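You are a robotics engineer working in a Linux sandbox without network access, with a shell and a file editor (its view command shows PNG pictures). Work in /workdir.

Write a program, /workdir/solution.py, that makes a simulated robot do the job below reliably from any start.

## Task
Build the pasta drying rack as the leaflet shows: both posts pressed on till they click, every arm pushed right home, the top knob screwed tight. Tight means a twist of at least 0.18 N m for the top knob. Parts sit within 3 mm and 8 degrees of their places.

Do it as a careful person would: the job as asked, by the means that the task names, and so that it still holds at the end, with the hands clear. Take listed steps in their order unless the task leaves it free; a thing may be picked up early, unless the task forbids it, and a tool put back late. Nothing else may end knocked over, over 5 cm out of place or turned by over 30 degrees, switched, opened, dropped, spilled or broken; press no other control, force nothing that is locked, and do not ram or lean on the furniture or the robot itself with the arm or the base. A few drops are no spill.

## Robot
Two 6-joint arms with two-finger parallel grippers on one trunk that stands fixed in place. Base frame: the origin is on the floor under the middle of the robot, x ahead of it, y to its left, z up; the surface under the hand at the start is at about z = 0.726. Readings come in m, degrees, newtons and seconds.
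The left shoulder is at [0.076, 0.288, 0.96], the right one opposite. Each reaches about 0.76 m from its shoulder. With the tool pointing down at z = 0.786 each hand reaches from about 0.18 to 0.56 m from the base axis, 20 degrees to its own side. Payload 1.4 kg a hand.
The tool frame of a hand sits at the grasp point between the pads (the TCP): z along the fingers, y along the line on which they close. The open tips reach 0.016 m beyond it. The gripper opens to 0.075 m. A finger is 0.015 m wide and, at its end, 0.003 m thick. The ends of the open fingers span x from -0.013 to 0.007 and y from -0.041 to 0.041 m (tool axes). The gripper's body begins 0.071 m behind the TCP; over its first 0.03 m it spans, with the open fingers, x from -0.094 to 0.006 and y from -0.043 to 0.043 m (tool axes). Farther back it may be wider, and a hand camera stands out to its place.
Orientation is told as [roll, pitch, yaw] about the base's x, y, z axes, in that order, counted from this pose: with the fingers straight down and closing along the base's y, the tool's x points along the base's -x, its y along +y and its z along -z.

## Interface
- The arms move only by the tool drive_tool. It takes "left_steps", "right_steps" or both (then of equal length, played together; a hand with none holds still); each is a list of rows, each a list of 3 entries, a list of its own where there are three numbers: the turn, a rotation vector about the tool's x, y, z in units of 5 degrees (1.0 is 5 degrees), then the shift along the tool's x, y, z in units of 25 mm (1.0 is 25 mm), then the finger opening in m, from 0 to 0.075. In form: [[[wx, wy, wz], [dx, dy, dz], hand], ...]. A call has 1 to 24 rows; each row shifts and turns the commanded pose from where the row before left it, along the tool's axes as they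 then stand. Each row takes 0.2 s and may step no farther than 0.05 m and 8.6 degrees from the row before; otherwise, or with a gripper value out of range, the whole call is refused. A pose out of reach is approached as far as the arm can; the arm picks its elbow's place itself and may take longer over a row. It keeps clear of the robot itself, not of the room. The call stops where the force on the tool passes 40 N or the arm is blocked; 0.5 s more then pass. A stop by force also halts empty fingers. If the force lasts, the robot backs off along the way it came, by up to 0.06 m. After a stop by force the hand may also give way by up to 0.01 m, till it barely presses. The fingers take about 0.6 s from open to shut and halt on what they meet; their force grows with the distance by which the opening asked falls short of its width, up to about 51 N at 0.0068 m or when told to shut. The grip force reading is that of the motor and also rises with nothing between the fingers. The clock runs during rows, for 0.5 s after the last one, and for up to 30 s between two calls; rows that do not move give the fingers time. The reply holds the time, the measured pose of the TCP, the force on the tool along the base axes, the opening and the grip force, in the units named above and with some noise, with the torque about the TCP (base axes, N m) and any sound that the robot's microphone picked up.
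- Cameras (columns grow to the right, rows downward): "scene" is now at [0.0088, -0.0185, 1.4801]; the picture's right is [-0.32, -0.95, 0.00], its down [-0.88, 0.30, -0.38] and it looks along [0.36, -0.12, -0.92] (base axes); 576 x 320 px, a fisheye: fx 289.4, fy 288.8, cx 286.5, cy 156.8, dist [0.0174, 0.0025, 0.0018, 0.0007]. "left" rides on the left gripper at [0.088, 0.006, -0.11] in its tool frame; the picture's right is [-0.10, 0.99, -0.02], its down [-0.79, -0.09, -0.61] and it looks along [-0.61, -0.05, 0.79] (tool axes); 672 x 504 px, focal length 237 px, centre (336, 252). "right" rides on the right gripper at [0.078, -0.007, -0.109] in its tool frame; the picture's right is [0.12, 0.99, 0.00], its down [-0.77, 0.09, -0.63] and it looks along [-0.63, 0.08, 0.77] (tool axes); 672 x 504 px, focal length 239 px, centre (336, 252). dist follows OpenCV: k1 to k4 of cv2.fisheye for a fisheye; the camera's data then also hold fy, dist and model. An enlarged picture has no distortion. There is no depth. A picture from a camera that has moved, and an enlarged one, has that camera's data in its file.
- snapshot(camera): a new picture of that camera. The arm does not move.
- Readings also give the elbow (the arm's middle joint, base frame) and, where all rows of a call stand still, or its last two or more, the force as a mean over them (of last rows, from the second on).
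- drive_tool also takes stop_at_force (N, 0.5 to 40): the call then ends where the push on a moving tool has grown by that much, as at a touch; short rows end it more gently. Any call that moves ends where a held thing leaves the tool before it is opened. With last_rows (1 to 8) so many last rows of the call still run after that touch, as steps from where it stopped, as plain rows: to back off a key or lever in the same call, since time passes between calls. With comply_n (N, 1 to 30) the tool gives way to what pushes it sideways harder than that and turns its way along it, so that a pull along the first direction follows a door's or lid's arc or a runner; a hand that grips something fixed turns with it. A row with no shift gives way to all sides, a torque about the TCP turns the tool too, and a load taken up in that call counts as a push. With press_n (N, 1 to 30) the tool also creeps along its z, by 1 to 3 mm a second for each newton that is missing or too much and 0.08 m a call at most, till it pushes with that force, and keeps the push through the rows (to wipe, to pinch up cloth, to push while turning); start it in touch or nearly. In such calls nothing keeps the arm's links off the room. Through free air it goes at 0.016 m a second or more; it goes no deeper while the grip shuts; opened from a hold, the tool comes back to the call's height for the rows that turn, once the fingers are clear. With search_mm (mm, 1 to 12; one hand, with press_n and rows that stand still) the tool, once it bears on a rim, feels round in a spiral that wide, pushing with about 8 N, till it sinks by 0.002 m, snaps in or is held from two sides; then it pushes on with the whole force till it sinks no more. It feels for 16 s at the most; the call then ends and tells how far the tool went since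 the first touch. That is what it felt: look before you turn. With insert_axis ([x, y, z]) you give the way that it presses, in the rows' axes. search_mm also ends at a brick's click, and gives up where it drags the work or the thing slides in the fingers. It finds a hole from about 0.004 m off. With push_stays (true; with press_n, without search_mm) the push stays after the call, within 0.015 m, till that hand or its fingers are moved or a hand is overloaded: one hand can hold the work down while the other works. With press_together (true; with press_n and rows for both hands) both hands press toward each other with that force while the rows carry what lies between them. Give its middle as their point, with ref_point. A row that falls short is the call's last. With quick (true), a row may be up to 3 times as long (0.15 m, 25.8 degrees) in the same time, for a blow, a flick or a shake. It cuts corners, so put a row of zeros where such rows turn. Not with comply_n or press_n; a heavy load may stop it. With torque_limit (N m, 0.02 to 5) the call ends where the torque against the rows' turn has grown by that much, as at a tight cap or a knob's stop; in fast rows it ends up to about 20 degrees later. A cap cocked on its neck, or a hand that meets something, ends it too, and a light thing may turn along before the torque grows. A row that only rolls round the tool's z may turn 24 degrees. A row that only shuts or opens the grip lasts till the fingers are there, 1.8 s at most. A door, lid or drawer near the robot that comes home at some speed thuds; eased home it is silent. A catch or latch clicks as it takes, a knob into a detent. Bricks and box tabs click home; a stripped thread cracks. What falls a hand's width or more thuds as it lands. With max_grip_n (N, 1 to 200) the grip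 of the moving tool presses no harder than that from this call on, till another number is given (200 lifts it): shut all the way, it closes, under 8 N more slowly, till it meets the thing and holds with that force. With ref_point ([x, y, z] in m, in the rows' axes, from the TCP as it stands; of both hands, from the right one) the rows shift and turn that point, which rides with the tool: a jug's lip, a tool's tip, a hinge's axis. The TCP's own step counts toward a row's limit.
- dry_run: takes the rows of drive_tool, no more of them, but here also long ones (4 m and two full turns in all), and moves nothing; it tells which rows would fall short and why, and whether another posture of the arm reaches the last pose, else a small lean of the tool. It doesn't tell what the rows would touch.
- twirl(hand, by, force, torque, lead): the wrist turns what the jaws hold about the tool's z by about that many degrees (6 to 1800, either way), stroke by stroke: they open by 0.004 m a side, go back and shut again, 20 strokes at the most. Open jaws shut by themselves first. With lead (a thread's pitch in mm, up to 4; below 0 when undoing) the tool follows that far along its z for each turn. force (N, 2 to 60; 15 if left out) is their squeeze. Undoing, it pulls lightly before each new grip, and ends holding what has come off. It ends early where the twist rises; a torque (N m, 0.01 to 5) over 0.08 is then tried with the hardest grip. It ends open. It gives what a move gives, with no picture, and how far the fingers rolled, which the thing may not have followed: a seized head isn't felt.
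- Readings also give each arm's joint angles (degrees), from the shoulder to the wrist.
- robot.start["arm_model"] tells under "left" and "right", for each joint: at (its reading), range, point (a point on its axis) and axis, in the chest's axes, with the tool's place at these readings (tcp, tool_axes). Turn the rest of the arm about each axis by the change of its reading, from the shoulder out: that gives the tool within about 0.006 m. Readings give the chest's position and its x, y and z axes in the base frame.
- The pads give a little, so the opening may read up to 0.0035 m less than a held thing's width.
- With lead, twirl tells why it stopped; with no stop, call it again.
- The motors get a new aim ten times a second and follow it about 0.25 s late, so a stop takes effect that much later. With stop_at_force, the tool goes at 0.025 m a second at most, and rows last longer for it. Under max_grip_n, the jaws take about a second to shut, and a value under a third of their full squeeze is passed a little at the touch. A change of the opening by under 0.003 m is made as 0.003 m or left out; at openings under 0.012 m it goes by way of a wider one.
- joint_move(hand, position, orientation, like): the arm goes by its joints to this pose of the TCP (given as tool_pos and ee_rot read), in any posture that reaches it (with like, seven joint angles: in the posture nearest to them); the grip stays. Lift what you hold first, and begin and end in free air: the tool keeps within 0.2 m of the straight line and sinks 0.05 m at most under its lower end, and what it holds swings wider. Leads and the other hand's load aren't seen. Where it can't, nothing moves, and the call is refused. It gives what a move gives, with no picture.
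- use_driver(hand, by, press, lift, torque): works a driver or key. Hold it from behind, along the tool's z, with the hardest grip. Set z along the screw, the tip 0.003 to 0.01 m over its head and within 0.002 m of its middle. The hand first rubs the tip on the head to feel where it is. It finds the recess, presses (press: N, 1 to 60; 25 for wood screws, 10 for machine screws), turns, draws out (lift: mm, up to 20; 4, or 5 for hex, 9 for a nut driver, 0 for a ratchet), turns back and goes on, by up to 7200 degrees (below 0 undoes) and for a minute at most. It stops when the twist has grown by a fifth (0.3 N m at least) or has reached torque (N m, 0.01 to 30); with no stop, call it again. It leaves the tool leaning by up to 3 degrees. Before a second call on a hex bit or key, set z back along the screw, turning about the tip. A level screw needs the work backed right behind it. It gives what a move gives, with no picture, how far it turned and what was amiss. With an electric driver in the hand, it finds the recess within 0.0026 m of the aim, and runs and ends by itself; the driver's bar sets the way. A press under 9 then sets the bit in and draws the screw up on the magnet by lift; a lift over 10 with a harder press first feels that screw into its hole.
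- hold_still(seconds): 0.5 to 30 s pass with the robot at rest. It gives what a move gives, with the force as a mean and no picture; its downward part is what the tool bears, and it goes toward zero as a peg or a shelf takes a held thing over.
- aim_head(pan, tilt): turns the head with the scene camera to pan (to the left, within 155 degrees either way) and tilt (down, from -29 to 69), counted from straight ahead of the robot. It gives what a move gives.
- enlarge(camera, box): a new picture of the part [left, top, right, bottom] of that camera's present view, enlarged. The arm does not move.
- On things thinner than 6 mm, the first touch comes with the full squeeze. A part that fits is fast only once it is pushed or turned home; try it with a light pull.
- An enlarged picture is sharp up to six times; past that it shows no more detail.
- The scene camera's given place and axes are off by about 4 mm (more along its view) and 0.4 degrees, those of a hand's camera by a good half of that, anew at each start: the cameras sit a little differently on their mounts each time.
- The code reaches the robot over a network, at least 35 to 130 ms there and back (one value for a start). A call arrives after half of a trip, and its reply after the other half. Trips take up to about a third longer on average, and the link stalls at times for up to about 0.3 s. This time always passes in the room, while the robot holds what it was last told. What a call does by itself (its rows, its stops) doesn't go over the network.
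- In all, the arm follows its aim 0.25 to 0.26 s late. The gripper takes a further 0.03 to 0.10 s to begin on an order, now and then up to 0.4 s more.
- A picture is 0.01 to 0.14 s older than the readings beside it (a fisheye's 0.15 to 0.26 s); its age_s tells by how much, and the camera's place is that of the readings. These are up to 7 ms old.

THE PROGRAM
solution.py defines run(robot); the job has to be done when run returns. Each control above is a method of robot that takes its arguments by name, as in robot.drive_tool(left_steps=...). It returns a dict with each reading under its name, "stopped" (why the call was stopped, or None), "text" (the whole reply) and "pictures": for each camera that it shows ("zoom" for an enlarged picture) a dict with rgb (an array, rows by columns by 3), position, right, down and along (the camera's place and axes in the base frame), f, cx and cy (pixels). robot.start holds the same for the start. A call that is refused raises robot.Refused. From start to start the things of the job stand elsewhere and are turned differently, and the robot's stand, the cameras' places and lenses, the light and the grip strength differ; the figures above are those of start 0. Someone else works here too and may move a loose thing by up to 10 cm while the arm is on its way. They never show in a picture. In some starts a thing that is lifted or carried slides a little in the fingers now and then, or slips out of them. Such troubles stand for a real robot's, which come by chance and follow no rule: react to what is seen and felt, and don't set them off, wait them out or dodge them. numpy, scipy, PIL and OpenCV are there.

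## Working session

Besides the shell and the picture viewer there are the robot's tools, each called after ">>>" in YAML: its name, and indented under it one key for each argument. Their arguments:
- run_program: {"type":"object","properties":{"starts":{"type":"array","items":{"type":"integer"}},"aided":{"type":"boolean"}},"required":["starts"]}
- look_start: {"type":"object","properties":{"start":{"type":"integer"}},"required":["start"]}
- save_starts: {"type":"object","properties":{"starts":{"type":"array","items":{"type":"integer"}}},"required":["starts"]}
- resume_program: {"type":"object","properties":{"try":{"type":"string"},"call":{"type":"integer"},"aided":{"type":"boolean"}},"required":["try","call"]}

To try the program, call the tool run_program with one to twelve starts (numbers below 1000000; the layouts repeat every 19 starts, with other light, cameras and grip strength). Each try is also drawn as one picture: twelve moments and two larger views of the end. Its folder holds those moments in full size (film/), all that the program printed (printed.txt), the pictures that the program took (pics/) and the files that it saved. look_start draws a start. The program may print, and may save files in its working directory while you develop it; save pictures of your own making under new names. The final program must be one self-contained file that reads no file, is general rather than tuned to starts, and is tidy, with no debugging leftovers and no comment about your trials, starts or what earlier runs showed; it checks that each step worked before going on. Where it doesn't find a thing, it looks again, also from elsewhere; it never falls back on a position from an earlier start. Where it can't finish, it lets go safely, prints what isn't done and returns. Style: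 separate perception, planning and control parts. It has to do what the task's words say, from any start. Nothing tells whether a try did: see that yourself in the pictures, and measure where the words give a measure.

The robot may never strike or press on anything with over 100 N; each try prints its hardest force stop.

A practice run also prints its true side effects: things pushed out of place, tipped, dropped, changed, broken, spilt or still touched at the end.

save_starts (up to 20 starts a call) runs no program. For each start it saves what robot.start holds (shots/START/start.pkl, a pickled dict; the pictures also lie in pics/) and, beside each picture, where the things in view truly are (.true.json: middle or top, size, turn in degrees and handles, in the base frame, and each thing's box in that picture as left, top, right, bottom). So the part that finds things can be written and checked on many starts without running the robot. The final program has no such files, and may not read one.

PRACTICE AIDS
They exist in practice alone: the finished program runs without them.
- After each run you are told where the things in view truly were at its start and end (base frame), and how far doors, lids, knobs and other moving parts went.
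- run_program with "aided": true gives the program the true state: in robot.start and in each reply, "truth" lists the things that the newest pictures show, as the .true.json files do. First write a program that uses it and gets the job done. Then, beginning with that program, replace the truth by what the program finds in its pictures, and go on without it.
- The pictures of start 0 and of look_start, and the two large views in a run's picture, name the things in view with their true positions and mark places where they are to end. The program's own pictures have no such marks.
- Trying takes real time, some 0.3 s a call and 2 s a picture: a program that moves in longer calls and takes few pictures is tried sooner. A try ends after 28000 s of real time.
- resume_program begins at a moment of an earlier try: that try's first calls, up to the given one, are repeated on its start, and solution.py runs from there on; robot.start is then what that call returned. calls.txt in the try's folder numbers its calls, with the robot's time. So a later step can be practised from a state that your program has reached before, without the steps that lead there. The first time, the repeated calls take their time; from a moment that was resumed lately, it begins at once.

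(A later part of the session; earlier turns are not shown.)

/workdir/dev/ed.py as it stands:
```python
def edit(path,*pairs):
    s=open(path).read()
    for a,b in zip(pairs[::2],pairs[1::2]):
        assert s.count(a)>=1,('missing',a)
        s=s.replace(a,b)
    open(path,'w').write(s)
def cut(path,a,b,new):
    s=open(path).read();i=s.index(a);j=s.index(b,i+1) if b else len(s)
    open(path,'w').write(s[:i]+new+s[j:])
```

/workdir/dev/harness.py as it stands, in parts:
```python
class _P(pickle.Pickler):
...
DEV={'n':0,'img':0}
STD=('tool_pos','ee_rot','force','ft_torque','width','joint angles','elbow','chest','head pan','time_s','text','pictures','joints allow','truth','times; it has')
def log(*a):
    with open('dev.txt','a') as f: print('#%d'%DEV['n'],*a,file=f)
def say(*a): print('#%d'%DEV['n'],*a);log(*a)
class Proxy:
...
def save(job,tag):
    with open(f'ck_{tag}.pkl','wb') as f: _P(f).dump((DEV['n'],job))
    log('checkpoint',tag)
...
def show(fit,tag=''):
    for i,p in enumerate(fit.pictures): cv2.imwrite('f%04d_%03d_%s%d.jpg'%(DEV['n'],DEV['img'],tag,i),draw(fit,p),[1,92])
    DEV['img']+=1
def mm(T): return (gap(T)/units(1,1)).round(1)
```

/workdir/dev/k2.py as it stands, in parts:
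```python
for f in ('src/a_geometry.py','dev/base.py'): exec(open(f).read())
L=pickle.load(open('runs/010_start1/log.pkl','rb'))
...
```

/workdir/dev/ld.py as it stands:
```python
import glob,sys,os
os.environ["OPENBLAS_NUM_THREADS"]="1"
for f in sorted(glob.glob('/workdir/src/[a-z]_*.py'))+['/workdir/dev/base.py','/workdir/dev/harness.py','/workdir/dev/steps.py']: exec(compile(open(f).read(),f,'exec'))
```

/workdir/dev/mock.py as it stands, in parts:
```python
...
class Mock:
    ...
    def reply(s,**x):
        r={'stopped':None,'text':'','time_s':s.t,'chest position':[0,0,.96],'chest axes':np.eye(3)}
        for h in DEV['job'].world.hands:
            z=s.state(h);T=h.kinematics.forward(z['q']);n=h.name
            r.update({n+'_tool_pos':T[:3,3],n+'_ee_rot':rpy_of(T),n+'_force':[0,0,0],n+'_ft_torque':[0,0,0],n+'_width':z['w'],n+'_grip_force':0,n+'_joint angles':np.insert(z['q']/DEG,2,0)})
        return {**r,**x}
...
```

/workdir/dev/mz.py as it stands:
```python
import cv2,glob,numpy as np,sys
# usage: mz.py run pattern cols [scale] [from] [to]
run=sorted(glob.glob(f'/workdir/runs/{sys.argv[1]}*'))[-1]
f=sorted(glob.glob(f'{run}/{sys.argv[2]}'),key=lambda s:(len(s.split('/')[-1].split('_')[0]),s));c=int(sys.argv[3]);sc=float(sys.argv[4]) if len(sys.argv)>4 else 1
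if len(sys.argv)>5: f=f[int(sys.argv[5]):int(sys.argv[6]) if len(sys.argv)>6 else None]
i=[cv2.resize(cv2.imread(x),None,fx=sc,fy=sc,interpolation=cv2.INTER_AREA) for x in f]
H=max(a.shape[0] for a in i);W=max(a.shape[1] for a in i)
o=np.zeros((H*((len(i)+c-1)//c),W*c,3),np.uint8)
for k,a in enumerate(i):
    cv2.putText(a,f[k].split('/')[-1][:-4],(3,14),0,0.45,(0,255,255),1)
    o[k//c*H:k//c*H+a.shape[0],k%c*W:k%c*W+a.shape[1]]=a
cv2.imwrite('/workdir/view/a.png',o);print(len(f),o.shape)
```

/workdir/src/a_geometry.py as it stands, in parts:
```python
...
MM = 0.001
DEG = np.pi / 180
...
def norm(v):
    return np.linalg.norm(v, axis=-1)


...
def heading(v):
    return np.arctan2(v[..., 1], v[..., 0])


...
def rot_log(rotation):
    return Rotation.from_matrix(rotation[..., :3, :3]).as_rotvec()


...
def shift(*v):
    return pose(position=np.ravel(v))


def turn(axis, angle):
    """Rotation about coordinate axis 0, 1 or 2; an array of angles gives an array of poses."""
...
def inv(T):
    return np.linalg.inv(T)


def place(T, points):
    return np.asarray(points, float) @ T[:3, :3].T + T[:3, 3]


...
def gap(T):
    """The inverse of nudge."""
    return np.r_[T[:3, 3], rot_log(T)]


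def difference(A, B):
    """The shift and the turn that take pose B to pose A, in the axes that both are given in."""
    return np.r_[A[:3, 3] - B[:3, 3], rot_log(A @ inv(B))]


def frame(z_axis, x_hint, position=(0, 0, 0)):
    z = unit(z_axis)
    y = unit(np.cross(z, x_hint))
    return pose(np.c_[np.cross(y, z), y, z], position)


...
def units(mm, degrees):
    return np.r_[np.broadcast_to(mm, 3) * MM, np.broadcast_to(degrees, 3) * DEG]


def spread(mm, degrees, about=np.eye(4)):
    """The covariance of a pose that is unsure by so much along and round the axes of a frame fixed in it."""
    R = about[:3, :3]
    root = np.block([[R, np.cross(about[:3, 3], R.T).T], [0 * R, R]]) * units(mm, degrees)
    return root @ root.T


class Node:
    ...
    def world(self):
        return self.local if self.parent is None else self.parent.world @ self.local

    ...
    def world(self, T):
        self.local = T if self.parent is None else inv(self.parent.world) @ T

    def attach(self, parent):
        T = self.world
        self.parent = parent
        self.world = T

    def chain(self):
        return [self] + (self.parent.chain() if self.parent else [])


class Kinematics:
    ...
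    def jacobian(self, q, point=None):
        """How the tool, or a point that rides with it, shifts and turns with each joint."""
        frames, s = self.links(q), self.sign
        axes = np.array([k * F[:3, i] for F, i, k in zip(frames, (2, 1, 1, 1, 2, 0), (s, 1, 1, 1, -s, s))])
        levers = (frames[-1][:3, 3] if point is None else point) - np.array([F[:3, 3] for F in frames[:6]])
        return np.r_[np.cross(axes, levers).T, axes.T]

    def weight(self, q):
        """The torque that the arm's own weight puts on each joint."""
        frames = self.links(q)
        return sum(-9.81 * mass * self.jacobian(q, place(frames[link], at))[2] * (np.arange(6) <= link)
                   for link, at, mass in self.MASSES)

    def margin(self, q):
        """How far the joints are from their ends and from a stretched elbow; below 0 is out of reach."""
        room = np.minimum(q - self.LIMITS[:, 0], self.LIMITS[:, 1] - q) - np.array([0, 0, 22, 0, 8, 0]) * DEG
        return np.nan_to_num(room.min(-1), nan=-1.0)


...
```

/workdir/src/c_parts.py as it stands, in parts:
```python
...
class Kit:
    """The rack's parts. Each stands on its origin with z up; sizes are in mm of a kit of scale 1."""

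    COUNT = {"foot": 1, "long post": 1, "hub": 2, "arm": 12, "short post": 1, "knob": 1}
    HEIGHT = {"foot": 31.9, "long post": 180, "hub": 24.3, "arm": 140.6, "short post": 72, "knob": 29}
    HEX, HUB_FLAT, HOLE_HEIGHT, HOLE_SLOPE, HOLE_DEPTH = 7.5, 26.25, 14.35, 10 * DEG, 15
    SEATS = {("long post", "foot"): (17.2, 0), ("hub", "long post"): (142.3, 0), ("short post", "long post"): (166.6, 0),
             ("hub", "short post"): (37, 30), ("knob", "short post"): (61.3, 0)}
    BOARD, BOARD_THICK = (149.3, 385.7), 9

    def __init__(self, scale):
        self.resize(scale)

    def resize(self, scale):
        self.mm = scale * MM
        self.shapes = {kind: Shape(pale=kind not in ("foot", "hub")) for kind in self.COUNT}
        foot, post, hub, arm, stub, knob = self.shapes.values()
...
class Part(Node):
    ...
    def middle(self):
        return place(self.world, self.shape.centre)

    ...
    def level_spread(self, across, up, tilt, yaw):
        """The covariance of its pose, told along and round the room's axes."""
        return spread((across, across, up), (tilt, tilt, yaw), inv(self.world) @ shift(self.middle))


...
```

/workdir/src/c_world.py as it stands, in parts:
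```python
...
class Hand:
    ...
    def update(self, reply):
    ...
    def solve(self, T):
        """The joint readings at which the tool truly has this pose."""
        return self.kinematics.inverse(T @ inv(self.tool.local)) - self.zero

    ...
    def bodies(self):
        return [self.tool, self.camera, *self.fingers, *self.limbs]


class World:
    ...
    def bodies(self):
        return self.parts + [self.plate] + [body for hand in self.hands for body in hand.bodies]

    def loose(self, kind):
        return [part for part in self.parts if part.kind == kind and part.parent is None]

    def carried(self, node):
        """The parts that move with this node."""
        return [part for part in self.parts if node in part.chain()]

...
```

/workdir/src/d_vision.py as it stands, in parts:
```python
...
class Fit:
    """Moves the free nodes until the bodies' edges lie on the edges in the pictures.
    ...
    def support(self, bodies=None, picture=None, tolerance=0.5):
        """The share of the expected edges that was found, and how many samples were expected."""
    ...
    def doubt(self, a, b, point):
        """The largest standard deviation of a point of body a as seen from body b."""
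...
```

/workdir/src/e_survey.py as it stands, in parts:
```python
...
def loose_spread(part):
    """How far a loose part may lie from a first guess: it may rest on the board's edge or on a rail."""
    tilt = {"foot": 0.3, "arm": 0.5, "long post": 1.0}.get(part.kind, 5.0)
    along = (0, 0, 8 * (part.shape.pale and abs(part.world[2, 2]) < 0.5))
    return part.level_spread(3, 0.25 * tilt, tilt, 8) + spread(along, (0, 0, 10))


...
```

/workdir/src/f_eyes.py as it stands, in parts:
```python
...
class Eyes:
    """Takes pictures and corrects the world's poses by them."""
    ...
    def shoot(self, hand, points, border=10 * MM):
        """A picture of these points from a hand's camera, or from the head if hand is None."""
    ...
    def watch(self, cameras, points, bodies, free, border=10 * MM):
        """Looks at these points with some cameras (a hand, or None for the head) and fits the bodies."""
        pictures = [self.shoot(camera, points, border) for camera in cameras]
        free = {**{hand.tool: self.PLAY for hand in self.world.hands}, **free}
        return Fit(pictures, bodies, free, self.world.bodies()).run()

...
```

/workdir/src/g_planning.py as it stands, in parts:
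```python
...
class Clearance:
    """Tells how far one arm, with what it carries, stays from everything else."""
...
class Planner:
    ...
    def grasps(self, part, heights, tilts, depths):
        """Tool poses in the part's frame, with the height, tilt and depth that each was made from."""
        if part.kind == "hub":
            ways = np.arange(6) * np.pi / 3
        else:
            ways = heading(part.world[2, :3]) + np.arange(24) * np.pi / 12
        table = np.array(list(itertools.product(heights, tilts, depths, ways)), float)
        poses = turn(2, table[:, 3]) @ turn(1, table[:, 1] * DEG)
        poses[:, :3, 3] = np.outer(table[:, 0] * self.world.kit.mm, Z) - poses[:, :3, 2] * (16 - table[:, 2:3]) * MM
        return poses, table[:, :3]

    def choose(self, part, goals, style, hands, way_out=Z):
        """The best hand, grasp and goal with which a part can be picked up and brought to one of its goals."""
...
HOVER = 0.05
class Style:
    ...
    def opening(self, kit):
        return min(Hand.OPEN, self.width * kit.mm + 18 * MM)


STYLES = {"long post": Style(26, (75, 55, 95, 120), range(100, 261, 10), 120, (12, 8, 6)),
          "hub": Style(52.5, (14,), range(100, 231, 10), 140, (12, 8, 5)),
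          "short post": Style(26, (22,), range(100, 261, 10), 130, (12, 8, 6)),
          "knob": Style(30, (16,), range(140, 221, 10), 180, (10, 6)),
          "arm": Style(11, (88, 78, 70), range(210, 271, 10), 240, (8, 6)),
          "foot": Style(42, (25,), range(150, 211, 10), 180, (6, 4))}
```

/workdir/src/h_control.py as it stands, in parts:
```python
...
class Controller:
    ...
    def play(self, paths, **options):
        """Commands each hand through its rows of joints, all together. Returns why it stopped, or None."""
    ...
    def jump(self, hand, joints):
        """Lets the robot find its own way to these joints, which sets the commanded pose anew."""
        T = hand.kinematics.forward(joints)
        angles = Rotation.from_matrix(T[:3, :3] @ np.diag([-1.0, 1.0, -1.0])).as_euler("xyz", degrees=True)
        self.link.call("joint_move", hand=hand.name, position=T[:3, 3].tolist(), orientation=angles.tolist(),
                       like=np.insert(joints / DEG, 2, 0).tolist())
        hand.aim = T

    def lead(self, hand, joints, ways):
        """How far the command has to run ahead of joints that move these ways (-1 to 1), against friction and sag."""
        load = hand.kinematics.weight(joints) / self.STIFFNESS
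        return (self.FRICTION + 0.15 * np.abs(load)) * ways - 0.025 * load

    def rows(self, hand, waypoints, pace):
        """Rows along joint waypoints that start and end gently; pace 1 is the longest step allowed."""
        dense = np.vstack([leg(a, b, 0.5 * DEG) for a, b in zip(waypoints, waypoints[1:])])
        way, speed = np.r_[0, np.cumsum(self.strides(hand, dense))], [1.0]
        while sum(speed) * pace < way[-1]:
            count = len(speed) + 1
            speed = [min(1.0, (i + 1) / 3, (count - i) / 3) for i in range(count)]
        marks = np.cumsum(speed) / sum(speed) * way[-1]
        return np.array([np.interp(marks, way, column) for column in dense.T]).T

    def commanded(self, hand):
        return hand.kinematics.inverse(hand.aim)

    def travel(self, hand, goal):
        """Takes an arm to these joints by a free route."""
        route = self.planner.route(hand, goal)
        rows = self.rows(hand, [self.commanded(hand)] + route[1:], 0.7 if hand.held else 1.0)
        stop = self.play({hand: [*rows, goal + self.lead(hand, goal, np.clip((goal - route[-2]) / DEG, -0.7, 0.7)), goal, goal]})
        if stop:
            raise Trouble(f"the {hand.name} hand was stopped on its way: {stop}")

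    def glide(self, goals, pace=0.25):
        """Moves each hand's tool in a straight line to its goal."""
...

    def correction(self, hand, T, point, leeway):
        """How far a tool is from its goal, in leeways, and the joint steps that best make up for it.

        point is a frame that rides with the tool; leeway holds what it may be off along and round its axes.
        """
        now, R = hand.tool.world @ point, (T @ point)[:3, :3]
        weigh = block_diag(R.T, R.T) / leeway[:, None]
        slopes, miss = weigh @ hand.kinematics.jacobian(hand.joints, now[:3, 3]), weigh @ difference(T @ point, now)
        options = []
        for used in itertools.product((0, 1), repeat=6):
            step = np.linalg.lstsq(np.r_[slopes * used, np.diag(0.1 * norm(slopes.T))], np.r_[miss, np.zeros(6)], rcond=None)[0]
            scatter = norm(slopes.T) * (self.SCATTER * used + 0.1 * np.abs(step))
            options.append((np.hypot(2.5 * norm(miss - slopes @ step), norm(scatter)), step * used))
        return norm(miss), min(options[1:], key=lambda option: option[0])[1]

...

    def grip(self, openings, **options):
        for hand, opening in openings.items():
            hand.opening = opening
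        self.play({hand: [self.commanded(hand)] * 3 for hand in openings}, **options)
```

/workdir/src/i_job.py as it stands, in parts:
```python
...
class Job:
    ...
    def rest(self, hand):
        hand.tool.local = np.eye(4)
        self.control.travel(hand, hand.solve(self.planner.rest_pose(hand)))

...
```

View /workdir/view/a.png

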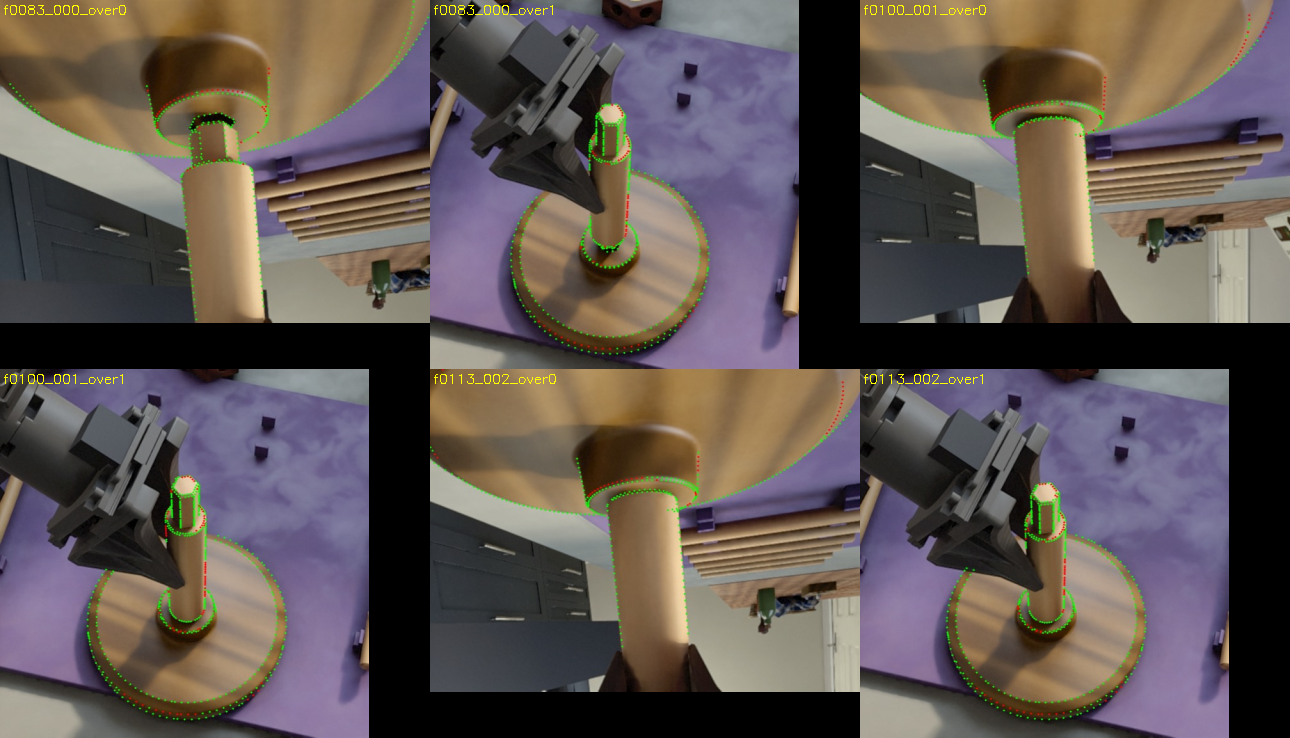

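```bash
cd /workdir && python - <<'EOF'
exec(open('dev/ed.py').read())
edit('src/c_parts.py','''    BOARD, BOARD_THICK''','''    ENTRY = {"long post": 14.7, "hub": 37.7, "arm": HOLE_DEPTH, "short post": 13.4, "knob": 10.7}
    MASS = {"foot": 0.19, "long post": 0.05, "hub": 0.035, "arm": 0.009, "short post": 0.015, "knob": 0.01}
    BOARD, BOARD_THICK''')
edit('src/a_geometry.py','''    def weight(self, q):
        """The torque that the arm's own weight puts on each joint."""''','''    def weight(self, q, load):
        """The torque that the arm's own weight and a load in the hand put on each joint."""''','in self.MASSES)','in (*self.MASSES, (6, (0, 0, 0), load)))')
cut('src/h_control.py','    def lead(','    def rows(','''    def lead(self, hand, joints, ways):
        """How far the command has to run ahead of joints that move these ways (-1 to 1), against friction and sag."""
        own = hand.kinematics.weight(joints) / self.STIFFNESS
        load = -9.81 * (Kit.MASS[hand.held.kind] if hand.held else 0) * hand.kinematics.jacobian(joints)[2] / self.STIFFNESS
        return (self.FRICTION + 0.15 * np.abs(own + load)) * ways - 0.025 * own - load

''')
edit('src/a_geometry.py','''    def weight(self, q, load):
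        """The torque that the arm's own weight and a load in the hand put on each joint."""''','''    def weight(self, q):
        """The torque that the arm's own weight puts on each joint."""''','in (*self.MASSES, (6, (0, 0, 0), load)))','in self.MASSES)')
cut('src/h_control.py','    def correction(','    def grip(','''    def correction(self, hand, T, leeway):
        """How far a tool is from its goal, in leeways, and the steps of the fewest joints that make up for it.

        leeway tells what it may be off along and round the axes of the held part, or else of the tool.
        """
        point = hand.held.local if hand.held else np.eye(4)
        now, R = hand.tool.world @ point, (T @ point)[:3, :3]
        weigh = block_diag(R.T, R.T) / leeway[:, None]
        slopes, miss = weigh @ hand.kinematics.jacobian(hand.joints, now[:3, 3]), weigh @ difference(T @ point, now)
        options = []
        for used in list(itertools.product((0, 1), repeat=6))[1:]:
            step = np.linalg.lstsq(np.r_[slopes * used, np.eye(6) / (10 * DEG)], np.r_[miss, np.zeros(6)], rcond=None)[0]
            options.append((np.hypot(3 * norm(miss - slopes @ step), norm(norm(slopes.T) * self.SCATTER * used)), step * used))
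        return norm(miss), min(options, key=lambda option: option[0])[1]

    def tap(self, steps, learn=True):
        """Knocks joints over their friction by these steps, and learns how hard a knock that takes."""
        before, paths = {hand: hand.joints for hand in steps}, {}
        for hand, step in steps.items():
            q, ways = hand.joints, np.sign(step) * np.where(step > 0, *hand.stiction)
            knock = q + self.lead(hand, q, ways) + step + np.clip(0.2 * step, -0.2 * DEG, 0.2 * DEG)
            paths[hand] = [knock, knock, q + step + self.lead(hand, q, 0)]
        self.play(paths)
        for hand, step in steps.items():
            log('tap', hand.name[0], (step / DEG).round(2), ((hand.joints - before[hand]) / DEG).round(2))
            if learn:
                went = (hand.joints - before[hand]) * np.sign(step)
                lack = np.where(went < 0.04 * DEG, np.maximum(np.abs(step), 0.13 * DEG), 0.5 * (np.abs(step) - went))
                change = np.clip(lack / (self.lead(hand, hand.joints, 1) - self.lead(hand, hand.joints, 0)), -0.2, 0.3)
                hand.stiction = np.clip(hand.stiction + change * np.array([step > 0, step < 0]), 0.5, 3)

    def settle(self, goals, leeway=units(1.5, 2), tries=8):
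        """Taps the joints until each tool is within the leeway of its goal."""
        for _ in range(tries):
            fixes = {hand: self.correction(hand, T, leeway) for hand, T in goals.items()}
            steps = {hand: step for hand, (miss, step) in fixes.items() if miss > 1}
            if not steps:
                break
            self.tap(steps)

    def press(self, goals, forces):
        """Leans each tool toward its goal, where it would push with this force through the held part's end.

        Each joint is a spring, so each is commanded beyond its place by its own share of the force.
        """
        paths = {}
        for hand, T in goals.items():
            joints = hand.solve(T)
            slopes = hand.kinematics.jacobian(joints, (T @ hand.held.local if hand.held else T)[:3, 3])
            ways = np.clip((joints - hand.joints) / (0.2 * DEG), -1, 1)
            aim = joints + slopes[:3].T @ forces[hand] / self.STIFFNESS + self.lead(hand, joints, 0.8 * ways)
            paths[hand] = [*np.linspace(self.commanded(hand), aim, 3)[1:], aim, aim]
        return self.play(paths)

''')
edit('dev/harness.py',"    DEV['img']+=1","""    if DEV.get('keep',1):
        for p in fit.pictures: p._levels={}
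        with open('k%04d_%03d_%s.pkl'%(DEV['n'],DEV['img'],tag),'wb') as f: _P(f).dump((fit,DEV['job'].world))
    DEV['img']+=1""")
EOF
cat > dev/steps.py <<'EOF'
def respun(A, B):
    """The turn about z that brings pose A nearest to pose B."""
    M = (inv(A) @ B)[:3, :3]
    return turn(2, np.arctan2(M[1, 0] - M[0, 1], M[0, 0] + M[1, 1]))
def st(h):
    say(h.name[0],'p',(h.tool.world[:3,3]/MM).round(1),'F',h.force,'w %.1f'%(h.width/MM),'q',(h.joints/DEG).round())
def sup(fit,*groups): return ' '.join('/'.join('%.2f(%d)'%fit.support(g,p) for p in fit.pictures) for g in groups)
def pick(job,hand,part,grasp):
    w,c,e=job.world,job.control,job.eyes
    T=part.world@grasp
    hand.opening=STYLES[part.kind].opening(w.kit)
    c.travel(hand,hand.solve(shift(HOVER*Z)@T));c.jump(hand,hand.joints+c.lead(hand,hand.joints,0))
    fit=e.watch([hand],part.corners,w.parts+[w.board],{part:loose_spread(part)/4},25*MM);show(fit,'hov')
    say('hover',sup(fit,[part],None),mm(hand.tool.local))
    if part.kind!='hub': grasp=respun(part.world,T@inv(grasp))@grasp
    T=part.world@grasp
    c.glide({hand:T});c.settle({hand:T});log('miss',mm(inv(T)@hand.tool.world))
    c.grip({hand:0})
    part.attach(hand.tool);hand.held=part
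    c.glide({hand:shift(HOVER*Z)@T})
    fit=e.watch([hand],part.corners,[part],{part:spread(2,3,inv(part.local))});show(fit,'held')
    say('held',sup(fit,[part]),mm(grasp@part.local),'w %.1f'%(hand.width/MM))
def best_seat(job,hand,under,seats):
    room=Clearance(job.world,hand,load=np.zeros((0,4)));G=inv(hand.held.local)
    def cost(seat):
        q=hand.solve(np.array([under.world@seat@shift(t*0.06*Z)@G for t in (0,0.5,1)]))
        return np.exp(-hand.kinematics.margin(q).min()/(12*DEG))+np.exp(-max(room(q).min(),-0.05)/(6*MM))
    return min(seats,key=cost)
class Mate:
    def __init__(s,hand,under,seat):
        s.hand,s.part,s.under,s.seat=hand,hand.held,under,seat;s.entry=Kit.ENTRY[s.part.kind]*under.kit.mm
    @property
    def home(s): return s.under.world@s.seat
    @property
    def offset(s): return gap(inv(s.home)@s.part.world)
    def tool_at(s,depth): return s.home@shift(depth*Z)@inv(s.part.local)
    def __repr__(s): return str((s.offset/units(1,1)).round(1))
def look(job,mates,tag='mate',yaw=1.5,across=2):
    w=job.world;foot=mates[0].under.chain()[-1];rack=w.carried(foot)
    pts=lambda m,a,b:place(m.home,[[0,0,m.entry-a],[0,0,m.entry+b]])
    pics=[job.eyes.shoot(m.hand,pts(m,0.05,0.04),28*MM) for m in mates]+[job.eyes.shoot(None,np.vstack([pts(m,0.05,0.06) for m in mates]+[m.part.corners for m in mates]),25*MM)]
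    free={foot:foot.level_spread(across,0.2,0.1,yaw),**{p:spread(0.15,(0.2,0.2,1)) for p in rack if p is not foot}}
    for m in mates: free.update({m.hand.tool:Eyes.PLAY,m.part:spread(0.7,1,inv(m.part.local))})
    fit=Fit(pics,rack+[m.part for m in mates],free,w.bodies()).run();show(fit,tag)
    say('look',sup(fit,rack,[m.part for m in mates]),*mates,'doubt %.2f'%(fit.doubt(mates[0].part,mates[0].under,mates[0].part.world[:3,3])/MM))
def align(job,mates):
    c=job.control
    for m in mates:
        c.travel(m.hand,m.hand.solve(m.tool_at(m.entry+0.02)));c.jump(m.hand,m.hand.joints+c.lead(m.hand,m.hand.joints,0))
    look(job,mates)
    c.glide({m.hand:m.tool_at(m.entry+0.006) for m in mates})
    for i in range(3):
        c.settle({m.hand:m.tool_at(m.entry+0.0025) for m in mates},units((0.6,0.6,1.5),2));log('settled',*mates)
        look(job,mates)
        if all(norm(m.offset[:2])<0.8*MM and norm(m.offset[3:])<2.5*DEG for m in mates): break
def enter(job,mates,n=3):
    c=job.control
    for i in range(n):
        c.tap({m.hand:c.correction(m.hand,m.tool_at(m.offset[2]-0.003),units((0.6,0.6,0.8),2))[1] for m in mates},False);say('enter',*mates)
def push(job,mates,most=26,step=4):
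    c=job.control;F=0
    while F<=most:
        z=np.array([m.offset[2] for m in mates])
        c.press({m.hand:m.tool_at(max(m.offset[2]-0.004,-0.003-F*0.0002)) for m in mates},{m.hand:-F*m.home[:3,2] for m in mates})
        say('push',F,*mates,*[m.hand.force.round(1) for m in mates])
        if job.link.reply.get('heard'): break
        if (z-[m.offset[2] for m in mates]).mean()<1.5*MM or DEV.get('mock'): F+=step if F else 2
    for f in (min(F,most)/2,0): c.press({m.hand:m.tool_at(m.offset[2]+0.001) for m in mates},{m.hand:-f*m.home[:3,2] for m in mates})
def release(job,mates):
    c=job.control
    c.grip({m.hand:STYLES[m.part.kind].opening(job.world.kit) for m in mates})
    for m in mates: m.part.attach(m.under);m.hand.held=None
    c.glide({m.hand:m.hand.tool.world@shift(-0.05*Z) for m in mates})
def brief(r,h):
    return {k:v for k,v in r.items() if v is not None and not any(t in k for t in STD)}
EOF
cat > dev/t.py <<'EOF'
def run(robot):
    Proxy(robot);job=load('026/in');w=job.world;DEV['loud']=1;c=job.control
    foot=w.loose('foot')[0];h=w.hands[0];post=h.held
    seat=min(w.kit.seats('long post','foot'),key=lambda s:norm(rot_log(inv(foot.world@s)@post.world)))
    release(job,[Mate(h,foot,seat)]);job.rest(h)
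    seats=w.kit.seats('hub','long post')
    cost,(h,G,goal,tb),hub=min([job.planner.choose(p,[post.world@s for s in seats],STYLES['hub'],w.hands)+(p,) for p in w.loose('hub')],key=lambda o:o[0])
    say(cost,h.name,tb)
    pick(job,h,hub,G);m=[Mate(h,post,best_seat(job,h,post,seats))]
    align(job,m);st(h);save(job,'over');enter(job,m);push(job,m,14);look(job,m);release(job,m);job.rest(h)
    save(job,'hub')
EOF
dev/mk; python dev/mock.py | tail -3
```

```text
#143 push 10 [ 26.1  22.2 -29.2   4.8  -6.3   0.5] [0 0 0]
#144 push 14 [ 30.1  20.7 -37.    4.8  -7.8   1. ] [0 0 0]
#148 look 0.00(64)/0.00(175) 0.00(213)/0.00(0) [ -0.6  -0.6 -57.8  -0.3   0.   -0. ] doubt 3.17
```

>>> resume_program:
  try: "026_start0"
  call: 113

```text
start 0: the program ran to its end; ended at 245 s after 50 calls; force stops 0; side effects: none; picture: runs/027_start0/film.png
truly, at the start (base frame, m): rack foot middle [0.36, -0.001, 0.751], turned -114.0 degrees; six-sided hub middle [0.606, -0.023, 0.743], turned -156.0 degrees; drying arm middle [0.446, 0.141, 0.749], turned 167.0 degrees; drying arm middle [0.455, 0.178, 0.749], turned 167.0 degrees; drying arm middle [0.464, 0.216, 0.749], turned 167.0 degrees; drying arm middle [0.473, 0.254, 0.749], turned 167.0 degrees; drying arm middle [0.482, 0.292, 0.749], turned 167.0 degrees; drying arm middle [0.491, 0.329, 0.749], turned 167.0 degrees; six-sided hub middle [0.503, -0.329, 0.747], turned -67.0 degrees; drying arm middle [0.377, -0.147, 0.749], turned 167.0 degrees; drying arm middle [0.368, -0.185, 0.749], turned 167.0 degrees; drying arm middle [0.359, -0.222, 0.749], turned 167.0 degrees; drying arm middle [0.35, -0.26, 0.749], turned 167.0 degrees; drying arm middle [0.341, -0.298, 0.749], turned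 167.0 degrees; drying arm middle [0.332, -0.336, 0.749], turned 167.0 degrees; long post middle [0.524, -0.03, 0.748], turned 167.0 degrees
truly, at the end (base frame, m): rack foot middle [0.349, -0.002, 0.751], turned -112.0 degrees; six-sided hub middle [0.606, -0.023, 0.743], turned -156.0 degrees; drying arm middle [0.446, 0.141, 0.749], turned 167.0 degrees; drying arm middle [0.455, 0.178, 0.749], turned 167.0 degrees; drying arm middle [0.464, 0.216, 0.749], turned 167.0 degrees; drying arm middle [0.473, 0.254, 0.749], turned 167.0 degrees; drying arm middle [0.482, 0.292, 0.749], turned 167.0 degrees; drying arm middle [0.491, 0.329, 0.749], turned 167.0 degrees; six-sided hub middle [0.349, -0.002, 0.904], turned 6.0 degrees; drying arm middle [0.377, -0.147, 0.749], turned 167.0 degrees; drying arm middle [0.368, -0.185, 0.749], turned 167.0 degrees; drying arm middle [0.359, -0.222, 0.749], turned 167.0 degrees; drying arm middle [0.35, -0.26, 0.749], turned 167.0 degrees; drying arm middle [0.341, -0.298, 0.749], turned 167.0 degrees; drying arm middle [0.332, -0.336, 0.749], turned 167.0 degrees; long post middle [0.349, -0.002, 0.84], turned -114.0 degrees
#117 0.9937866923143779 right [ 14. 140.   8.]
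#120 hover 0.97(234) 0.98(248) [ 1.2  1.5 -0.3 -0.2  0.2  0.2]
#126 held 0.93(230) [ 1.3  0.7 -0.1  0.5 -0.2 -0.1] w 58.8
#130 look 0.89(184)/0.90(288) 0.89(230)/0.00(0) [-0.5  0.9 49.7  1.6 -0.9 -0.4] doubt 0.79
#138 look 0.90(148)/0.91(254) 0.90(230)/0.00(0) [-0.7  0.8 39.6  0.3 -0.1 -0.7] doubt 0.79
#141 look 0.92(146)/0.92(254) 0.89(230)/0.00(0) [-0.4 -0.  39.1  0.1 -0.3 -0.3] doubt 0.79
#141 r p [344.    0.3 949.5] F [ 0.2  0.7 -0.8] w 58.8 q [ 55.  12. 101.  36. 120.  40.]
#142 enter [-0.8 -0.1 34.4  0.6 -0.7 -0.3]
#143 enter [-0.  -0.6 33.8  0.5 -0.7 -0.5]
#144 enter [-0.6  0.5 29.6  1.1 -1.1 -0.6]
#145 push 0 [-0.9 -0.3 25.2 -0.1  0.1  0. ] [3.1 5.7 0.9]
#146 push 0 [-0.2 -0.9 22.2 -0.2  0.2  0. ] [0.5 0.7 1.7]
#147 push 0 [-0.5 -0.5 20.1 -0.2  0.2 -0. ] [-0.2  0.   2.5]
#148 push 0 [-0.3 -0.8 18.8 -0.1  0.1  0. ] [-0.2 -0.5  2.9]
#149 push 2 [-0.4  0.6 13.7 -0.1  0.  -0.1] [0.6 1.  2.8]
#150 push 2 [ 1.   0.8  7.5  0.2 -0.2  0.1] [0.5 0.7 3.2]
#151 push 2 [ 1.1  1.6  1.2  0.2 -0.2  0. ] [0.3 0.8 2.4]
#152 push 2 [ 1.5  0.8 -1.4  0.1 -0.1  0.1] [0.6 0.9 5.3]
#153 push 2 [ 1.1  1.  -1.5  0.1 -0.1 -0. ] [-0.9 -1.6  4.6]
#154 push 6 [ 1.4  1.  -2.5  0.1 -0.2  0.2] [-0.6  0.6 10.8]
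#155 push 10 [ 1.6  0.8 -3.7  0.   0.   0.2] [-0.7  1.4 16.1]
#156 push 14 [ 2.2  0.3 -4.3  0.1 -0.2  0.3] [-3.2 -4.3 14.9]
#160 look 1.00(75)/0.95(207) 0.90(225)/0.00(0) [-0.6 -0.   0.4  0.2 -0.4  0.3] doubt 0.88
```

```bash
cd /workdir && python dev/mz.py 027 'f*.jpg' 4 0.5
```

```text
10 (864, 1344, 3)
```

View /workdir/view/a.png

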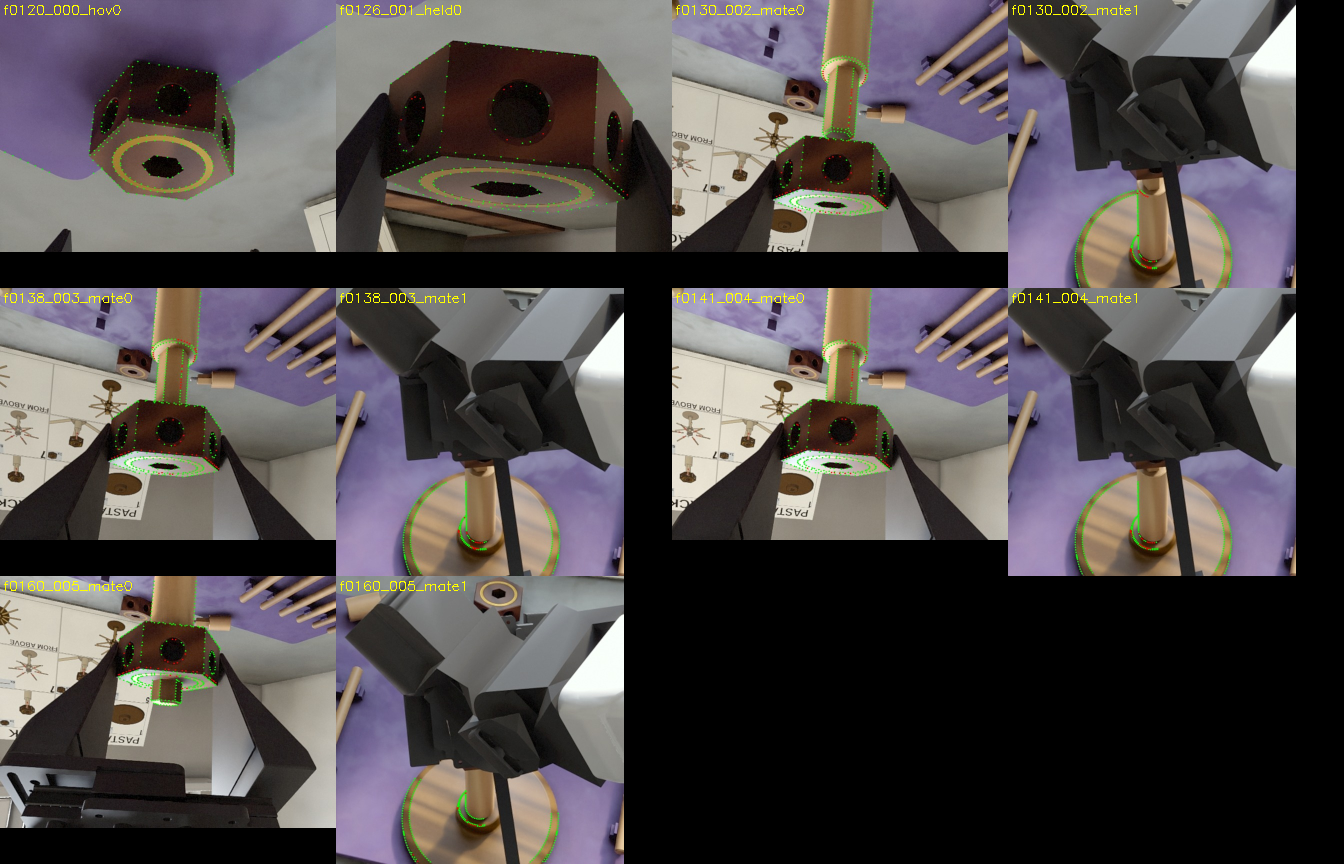

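```bash
cd /workdir && ls runs | tail -3 && ls runs/027_start0 | head -40 && grep checkpoint runs/027_start0/dev.txt
```

```text
025_start0
026_start0
027_start0
calls.txt
ck_hub.pkl
ck_over.pkl
dev.txt
f0120_000_hov0.jpg
f0126_001_held0.jpg
f0130_002_mate0.jpg
f0130_002_mate1.jpg
f0138_003_mate0.jpg
f0138_003_mate1.jpg
f0141_004_mate0.jpg
f0141_004_mate1.jpg
f0160_005_mate0.jpg
f0160_005_mate1.jpg
film
film.png
jl.txt
k0120_000_hov.pkl
k0126_001_held.pkl
k0130_002_mate.pkl
k0138_003_mate.pkl
k0141_004_mate.pkl
k0160_005_mate.pkl
pics
printed.txt
solution.py
#141 checkpoint over
#163 checkpoint hub
```

```bash
cd /workdir && python - <<'EOF'
exec(open('dev/ed.py').read())
edit('src/g_planning.py','ways = np.arange(6) * np.pi / 3','ways = (np.arange(6) + 0.5) * np.pi / 3')
EOF
cat > dev/p2.py <<'EOF'
exec(open('dev/ld.py').read())
job=load('027/hub');w=job.world;hub=[p for p in w.parts if p.kind=='hub' and p.parent][0];foot=w.loose('foot')[0];f0=foot.world
for x in (0.35,0.42,0.5):
 for dz in (0,0.061):
  print('x',x,'dz',dz)
  for tilt in (120,130,140,220,230,240,250,260,270):
    row=[]
    for az in range(-30,181,15):
        foot.world=shift(x,0,f0[2,3]+dz)@turn(2,az*DEG-heading(hub.world[:3,0])+heading(foot.world[:3,0]))
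        h=w.hands[0];S=hub.world@w.kit.seats('arm','hub')[0]
        best=-99
        for way in np.arange(0,360,15):
            G=shift(0.088*Z)@turn(2,way*DEG)@turn(1,tilt*DEG)@shift(-0.008*Z);T=S@G
            if T[2,2]<0.1 and abs(T[2,1])<0.3:
                q=h.solve(T);m=h.kinematics.margin(q)/DEG
                if m>0 and Clearance(w,h,0.03)(q)[0]<0: m=-1
                best=max(best,m)
        row.append('%3d'%best if best>-2 else '  .')
    print(tilt,' '.join(row))
EOF
python dev/p2.py
```

```text
x 0.35 dz 0
120   .   .   .   .   6  23  36  28   9   .   .   .   .   .  11
130   .   .   .   .   .  15  33  33  13   .   .   .   .   .  15
140   .   .   .   .   .   5  27  38  17   .   .   .   .   .  15
220   .   .   .   .   .   .  11  32  39  36  24  18  26  39  43
230   .   .   .   .   .   0  18  37  40  38  35  29  37  38  37
240   .   .   .   .   .   7  24  42  37  39  41  40  42  37  40
250   .   .   .   .   2  13  29  42  42  40  36  32  37  40  41
260   .   .   .   .   6  17  34  38  35  30  25  19  25  30  34
270   .   .   .  -1  10  22  38  33  26  19  12   7  13  20  26
x 0.35 dz 0.061
120   .   .   .   .   .  10  23  28   9   .   .   .   .   .  11
130   .   .   .   .   .   1  20  33  13   .   .   .   .   .  15
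140   .   .   .   .   .   .  15  34  17   .   .   .   .   .  19
220   .   .   .   .   .   .  11  32  38  39  36  30  37  41  41
230   .   .   .   .   .   0  18  33  41  38  40  41  39  40  39
240   .   .   .   .   .   7  24  31  35  36  34  30  34  35  33
250   .   .   .   .   .  13  25  28  29  27  23  18  23  26  27
260   .   .   .   .   2  17  26  24  21  17  11   6  11  16  20
270   .   .   .   .   6  22  25  19  13   6   0   .   0   6  13
x 0.42 dz 0
120   .   .   .   .   .   6  27  31  13   .   .   .   .   .   0
130   .   .   .   .   .   .  21  35  17   .   .   .   .   .   2
140   .   .   .   .   .   .  14  38  20   0   .   .   .   .   4
220   .   .   .   .   .   .   7  27  42  42  39  29  32  44  48
230   .   .   .   .   .   .  14  32  47  45  44  41  44  46  42
240   .   .   .   .   .   2  19  36  46  47  47  44  46  47  47
250   .   .   .   .   .   7  24  37  40  39  36  30  32  36  38
260   .   .   .   .  -1  12  28  34  32  28  22  16  18  24  28
270   .   .   .   .   4  15  32  30  24  16   8   0   3  10  17
x 0.42 dz 0.061
120   .   .   .   .   .   .  13  27  13   .   .   .   .   .   0
130   .   .   .   .   .   .   8  28  17   .   .   .   .   .   2
140   .   .   .   .   .   .   0  27  20   0   .   .   .   .   4
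220   .   .   .   .   .   .   4  26  43  42  45  40  43  47  46
230   .   .   .   .   .   .  11  27  38  45  47  44  45  46  42
240   .   .   .   .   .   1  16  26  32  35  35  30  32  34  33
250   .   .   .   .   .   7  19  24  26  25  22  16  18  22  24
260   .   .   .   .   .  12  21  21  19  14   9   1   3  10  15
270   .   .   .   .   0  15  21  17  10   2   .   .   .   .   3
x 0.5 dz 0
120   .   .   .   .   .   .   .  29  17  -1   .   .   .   .   .
130   .   .   .   .   .   .   .  27  20   1   .   .   .   .   .
140   .   .   .   .   .   .   .  24  22   2   .   .   .   .   .
220   .   .   .   .   .   .   .  24  44  50  51  47  44  51  52
230   .   .   .   .   .   .   3  28  44  53  52  52  54  53  55
240   .   .   .   .   .   .  13  29  38  43  45  41  39  43  43
250   .   .   .   .   .   .  19  28  32  33  30  25  22  28  31
260   .   .   .   .   .   7  23  25  24  21  15   6   1  10  17
270   .   .   .   .   .  10  25  21  14   5   .   .   .   .  -1
x 0.5 dz 0.061
120   .   .   .   .   .   .   .  14  17  -1   .   .   .   .   .
130   .   .   .   .   .   .   .  13  20   1   .   .   .   .   .
140   .   .   .   .   .   .   .  10  22   2   .   .   .   .   .
220   .   .   .   .   .   .   .  12  35  50  52  54  55  51  53
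230   .   .   .   .   .   .   .  13  30  40  44  44  42  44  41
240   .   .   .   .   .   .   .  13  24  30  31  28  25  29  29
250   .   .   .   .   .   .   .  11  17  18  16  10   6  13  16
260   .   .   .   .   .   .   2   8   8   4   .   .   .   .   0
270   .   .   .   .   .   3   8   3   .   .   .   .   .   .   .
```

```bash
cd /workdir && cat >> dev/steps.py <<'EOF'
def arm_seats(w,k): return [w.kit.seats('arm','hub')[k]@turn(2,a*DEG) for a in range(0,360,5)]
def fetch_arm(job,h,hub,k):
    w=job.world;opts=[]
    for p in sorted(w.loose('arm'),key=lambda p:-p.middle[1]*h.side)[:2]:
        T=p.world
        for F in (T,T@shift(Kit.HEIGHT['arm']*w.kit.mm*Z)@turn(0,np.pi)):
            p.world=F=frame(F[:3,2],-Z,F[:3,3])
            opts.append(job.planner.choose(p,[hub.world@w.kit.seats('arm','hub')[k]@turn(2,a*DEG) for a in (0,-15,15)],STYLES['arm'],[h])+(p,F))
    cost,(h,G,goal,tb),p,F=min(opts,key=lambda o:o[0]);p.world=F;say(cost,h.name,tb)
    pick(job,h,p,G)
    return Mate(h,hub,inv(hub.world)@goal)
def hole(hub,az): return int(np.round((az*DEG-heading(hub.world[:3,0]))/(np.pi/3)))%6
EOF
cat > dev/t.py <<'EOF'
def run(robot):
    Proxy(robot);job=load('027/hub');w=job.world;DEV['loud']=1;c=job.control
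    hub=[p for p in w.parts if p.kind=='hub' and p.parent][0];h=w.hands[0];foot=hub.chain()[-1]
    m=[fetch_arm(job,h,hub,hole(hub,80))]
    align(job,m);st(h);save(job,'over')
    for i in range(3):
        enter(job,m,2);look(job,m,across=4);say(foot.middle/MM)
    save(job,'in')
EOF
dev/mk; python dev/mock.py | tail -3
```

```text
#193 enter [-0.1  0.4 -7.3  0.4  0.   0.4]
#195 look 0.00(315)/0.00(589) 0.00(52)/0.00(17) [-0.1  0.4 -7.3  0.4  0.   0.4] doubt 5.07
#195 [346.227  -0.305 749.972]
```

>>> resume_program:
  try: "027_start0"
  call: 163

```text
start 0: the program ran to its end; ended at 279 s after 31 calls; force stops 0; side effects: rack arm4 is still touched; picture: runs/028_start0/film.png
truly, at the start (base frame, m): rack foot middle [0.36, -0.001, 0.751], turned -114.0 degrees; six-sided hub middle [0.606, -0.023, 0.743], turned -156.0 degrees; drying arm middle [0.446, 0.141, 0.749], turned 167.0 degrees; drying arm middle [0.455, 0.178, 0.749], turned 167.0 degrees; drying arm middle [0.464, 0.216, 0.749], turned 167.0 degrees; drying arm middle [0.473, 0.254, 0.749], turned 167.0 degrees; drying arm middle [0.482, 0.292, 0.749], turned 167.0 degrees; drying arm middle [0.491, 0.329, 0.749], turned 167.0 degrees; six-sided hub middle [0.503, -0.329, 0.747], turned -67.0 degrees; drying arm middle [0.377, -0.147, 0.749], turned 167.0 degrees; drying arm middle [0.368, -0.185, 0.749], turned 167.0 degrees; drying arm middle [0.359, -0.222, 0.749], turned 167.0 degrees; drying arm middle [0.35, -0.26, 0.749], turned 167.0 degrees; drying arm middle [0.341, -0.298, 0.749], turned 167.0 degrees; drying arm middle [0.332, -0.336, 0.749], turned 167.0 degrees; long post middle [0.524, -0.03, 0.748], turned 167.0 degrees
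truly, at the end (base frame, m): rack foot middle [0.348, -0.011, 0.751], turned -113.0 degrees; six-sided hub middle [0.606, -0.023, 0.743], turned -156.0 degrees; drying arm middle [0.446, 0.141, 0.749], turned 167.0 degrees; drying arm middle [0.455, 0.178, 0.749], turned 167.0 degrees; drying arm middle [0.464, 0.216, 0.749], turned 167.0 degrees; drying arm middle [0.473, 0.254, 0.749], turned 167.0 degrees; drying arm middle [0.385, 0.068, 0.916], turned 66.0 degrees; drying arm middle [0.491, 0.329, 0.749], turned 167.0 degrees; six-sided hub middle [0.348, -0.012, 0.904], turned 6.0 degrees; drying arm middle [0.377, -0.147, 0.749], turned 167.0 degrees; drying arm middle [0.368, -0.185, 0.749], turned 167.0 degrees; drying arm middle [0.359, -0.222, 0.749], turned 167.0 degrees; drying arm middle [0.35, -0.26, 0.749], turned 167.0 degrees; drying arm middle [0.341, -0.298, 0.749], turned 167.0 degrees; drying arm middle [0.332, -0.336, 0.749], turned 167.0 degrees; long post middle [0.348, -0.011, 0.84], turned -114.0 degrees
#163 0.6968398524999078 left [ 88. 240.   8.]
#166 hover 0.96(131) 0.91(688) [-2.8  1.2 -1.4 -0.1 -0.4 -0.5]
#170 held 0.93(71) [-0.8  0.4  1.8  0.1  0.2  0.2] w 9.7
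#175 look 1.00(10)/0.91(584) 1.00(19)/0.96(51) [12.1  4.9 37.   0.2 -1.6  1.8] doubt 0.41
#182 look 0.98(21)/0.92(579) 1.00(19)/0.99(45) [-0.4  0.4 16.6 -0.   0.4  0.4] doubt 0.35
#182 l p [391.6 104.7 926. ] F [-0.4  0.9  0.1] w 9.7 q [ 28.  12. 104.  48.  69. -89.]
#183 enter [-0.2 -0.3 13.2  0.3 -0.3  0.1]
#184 enter [0.3 0.3 9.3 0.4 0.6 0.4]
#186 look 0.94(23)/0.92(586) 1.00(14)/1.00(31) [0.1 0.5 9.5 0.4 0.9 0.5] doubt 1.97
#186 [345.261  -0.599 750.191]
#187 enter [-0.1 -0.1  6.6  0.5  0.8  0.3]
#188 enter [-0.3 -1.6  3.8  0.2  0.4  0.1]
#190 look 0.91(28)/0.92(586) 1.00(17)/1.00(28) [-0.3  0.2  8.6  0.   0.8  0.6] doubt 1.96
#190 [344.751  -5.152 750.258]
#191 enter [-0.1 -0.6  5.7  0.2  0.4  0.3]
#192 enter [ 0.  -1.4  3.9  0.2  0.   0.1]
#194 look 0.92(28)/0.92(586) 1.00(16)/1.00(26) [-0.1  0.2  8.2 -0.   0.3  0.2] doubt 1.86
#194 [344.658  -9.735 750.302]
```

```bash
cd /workdir && python dev/mz.py 028 'f*.jpg' 4 0.5
```

```text
12 (864, 1344, 3)
```

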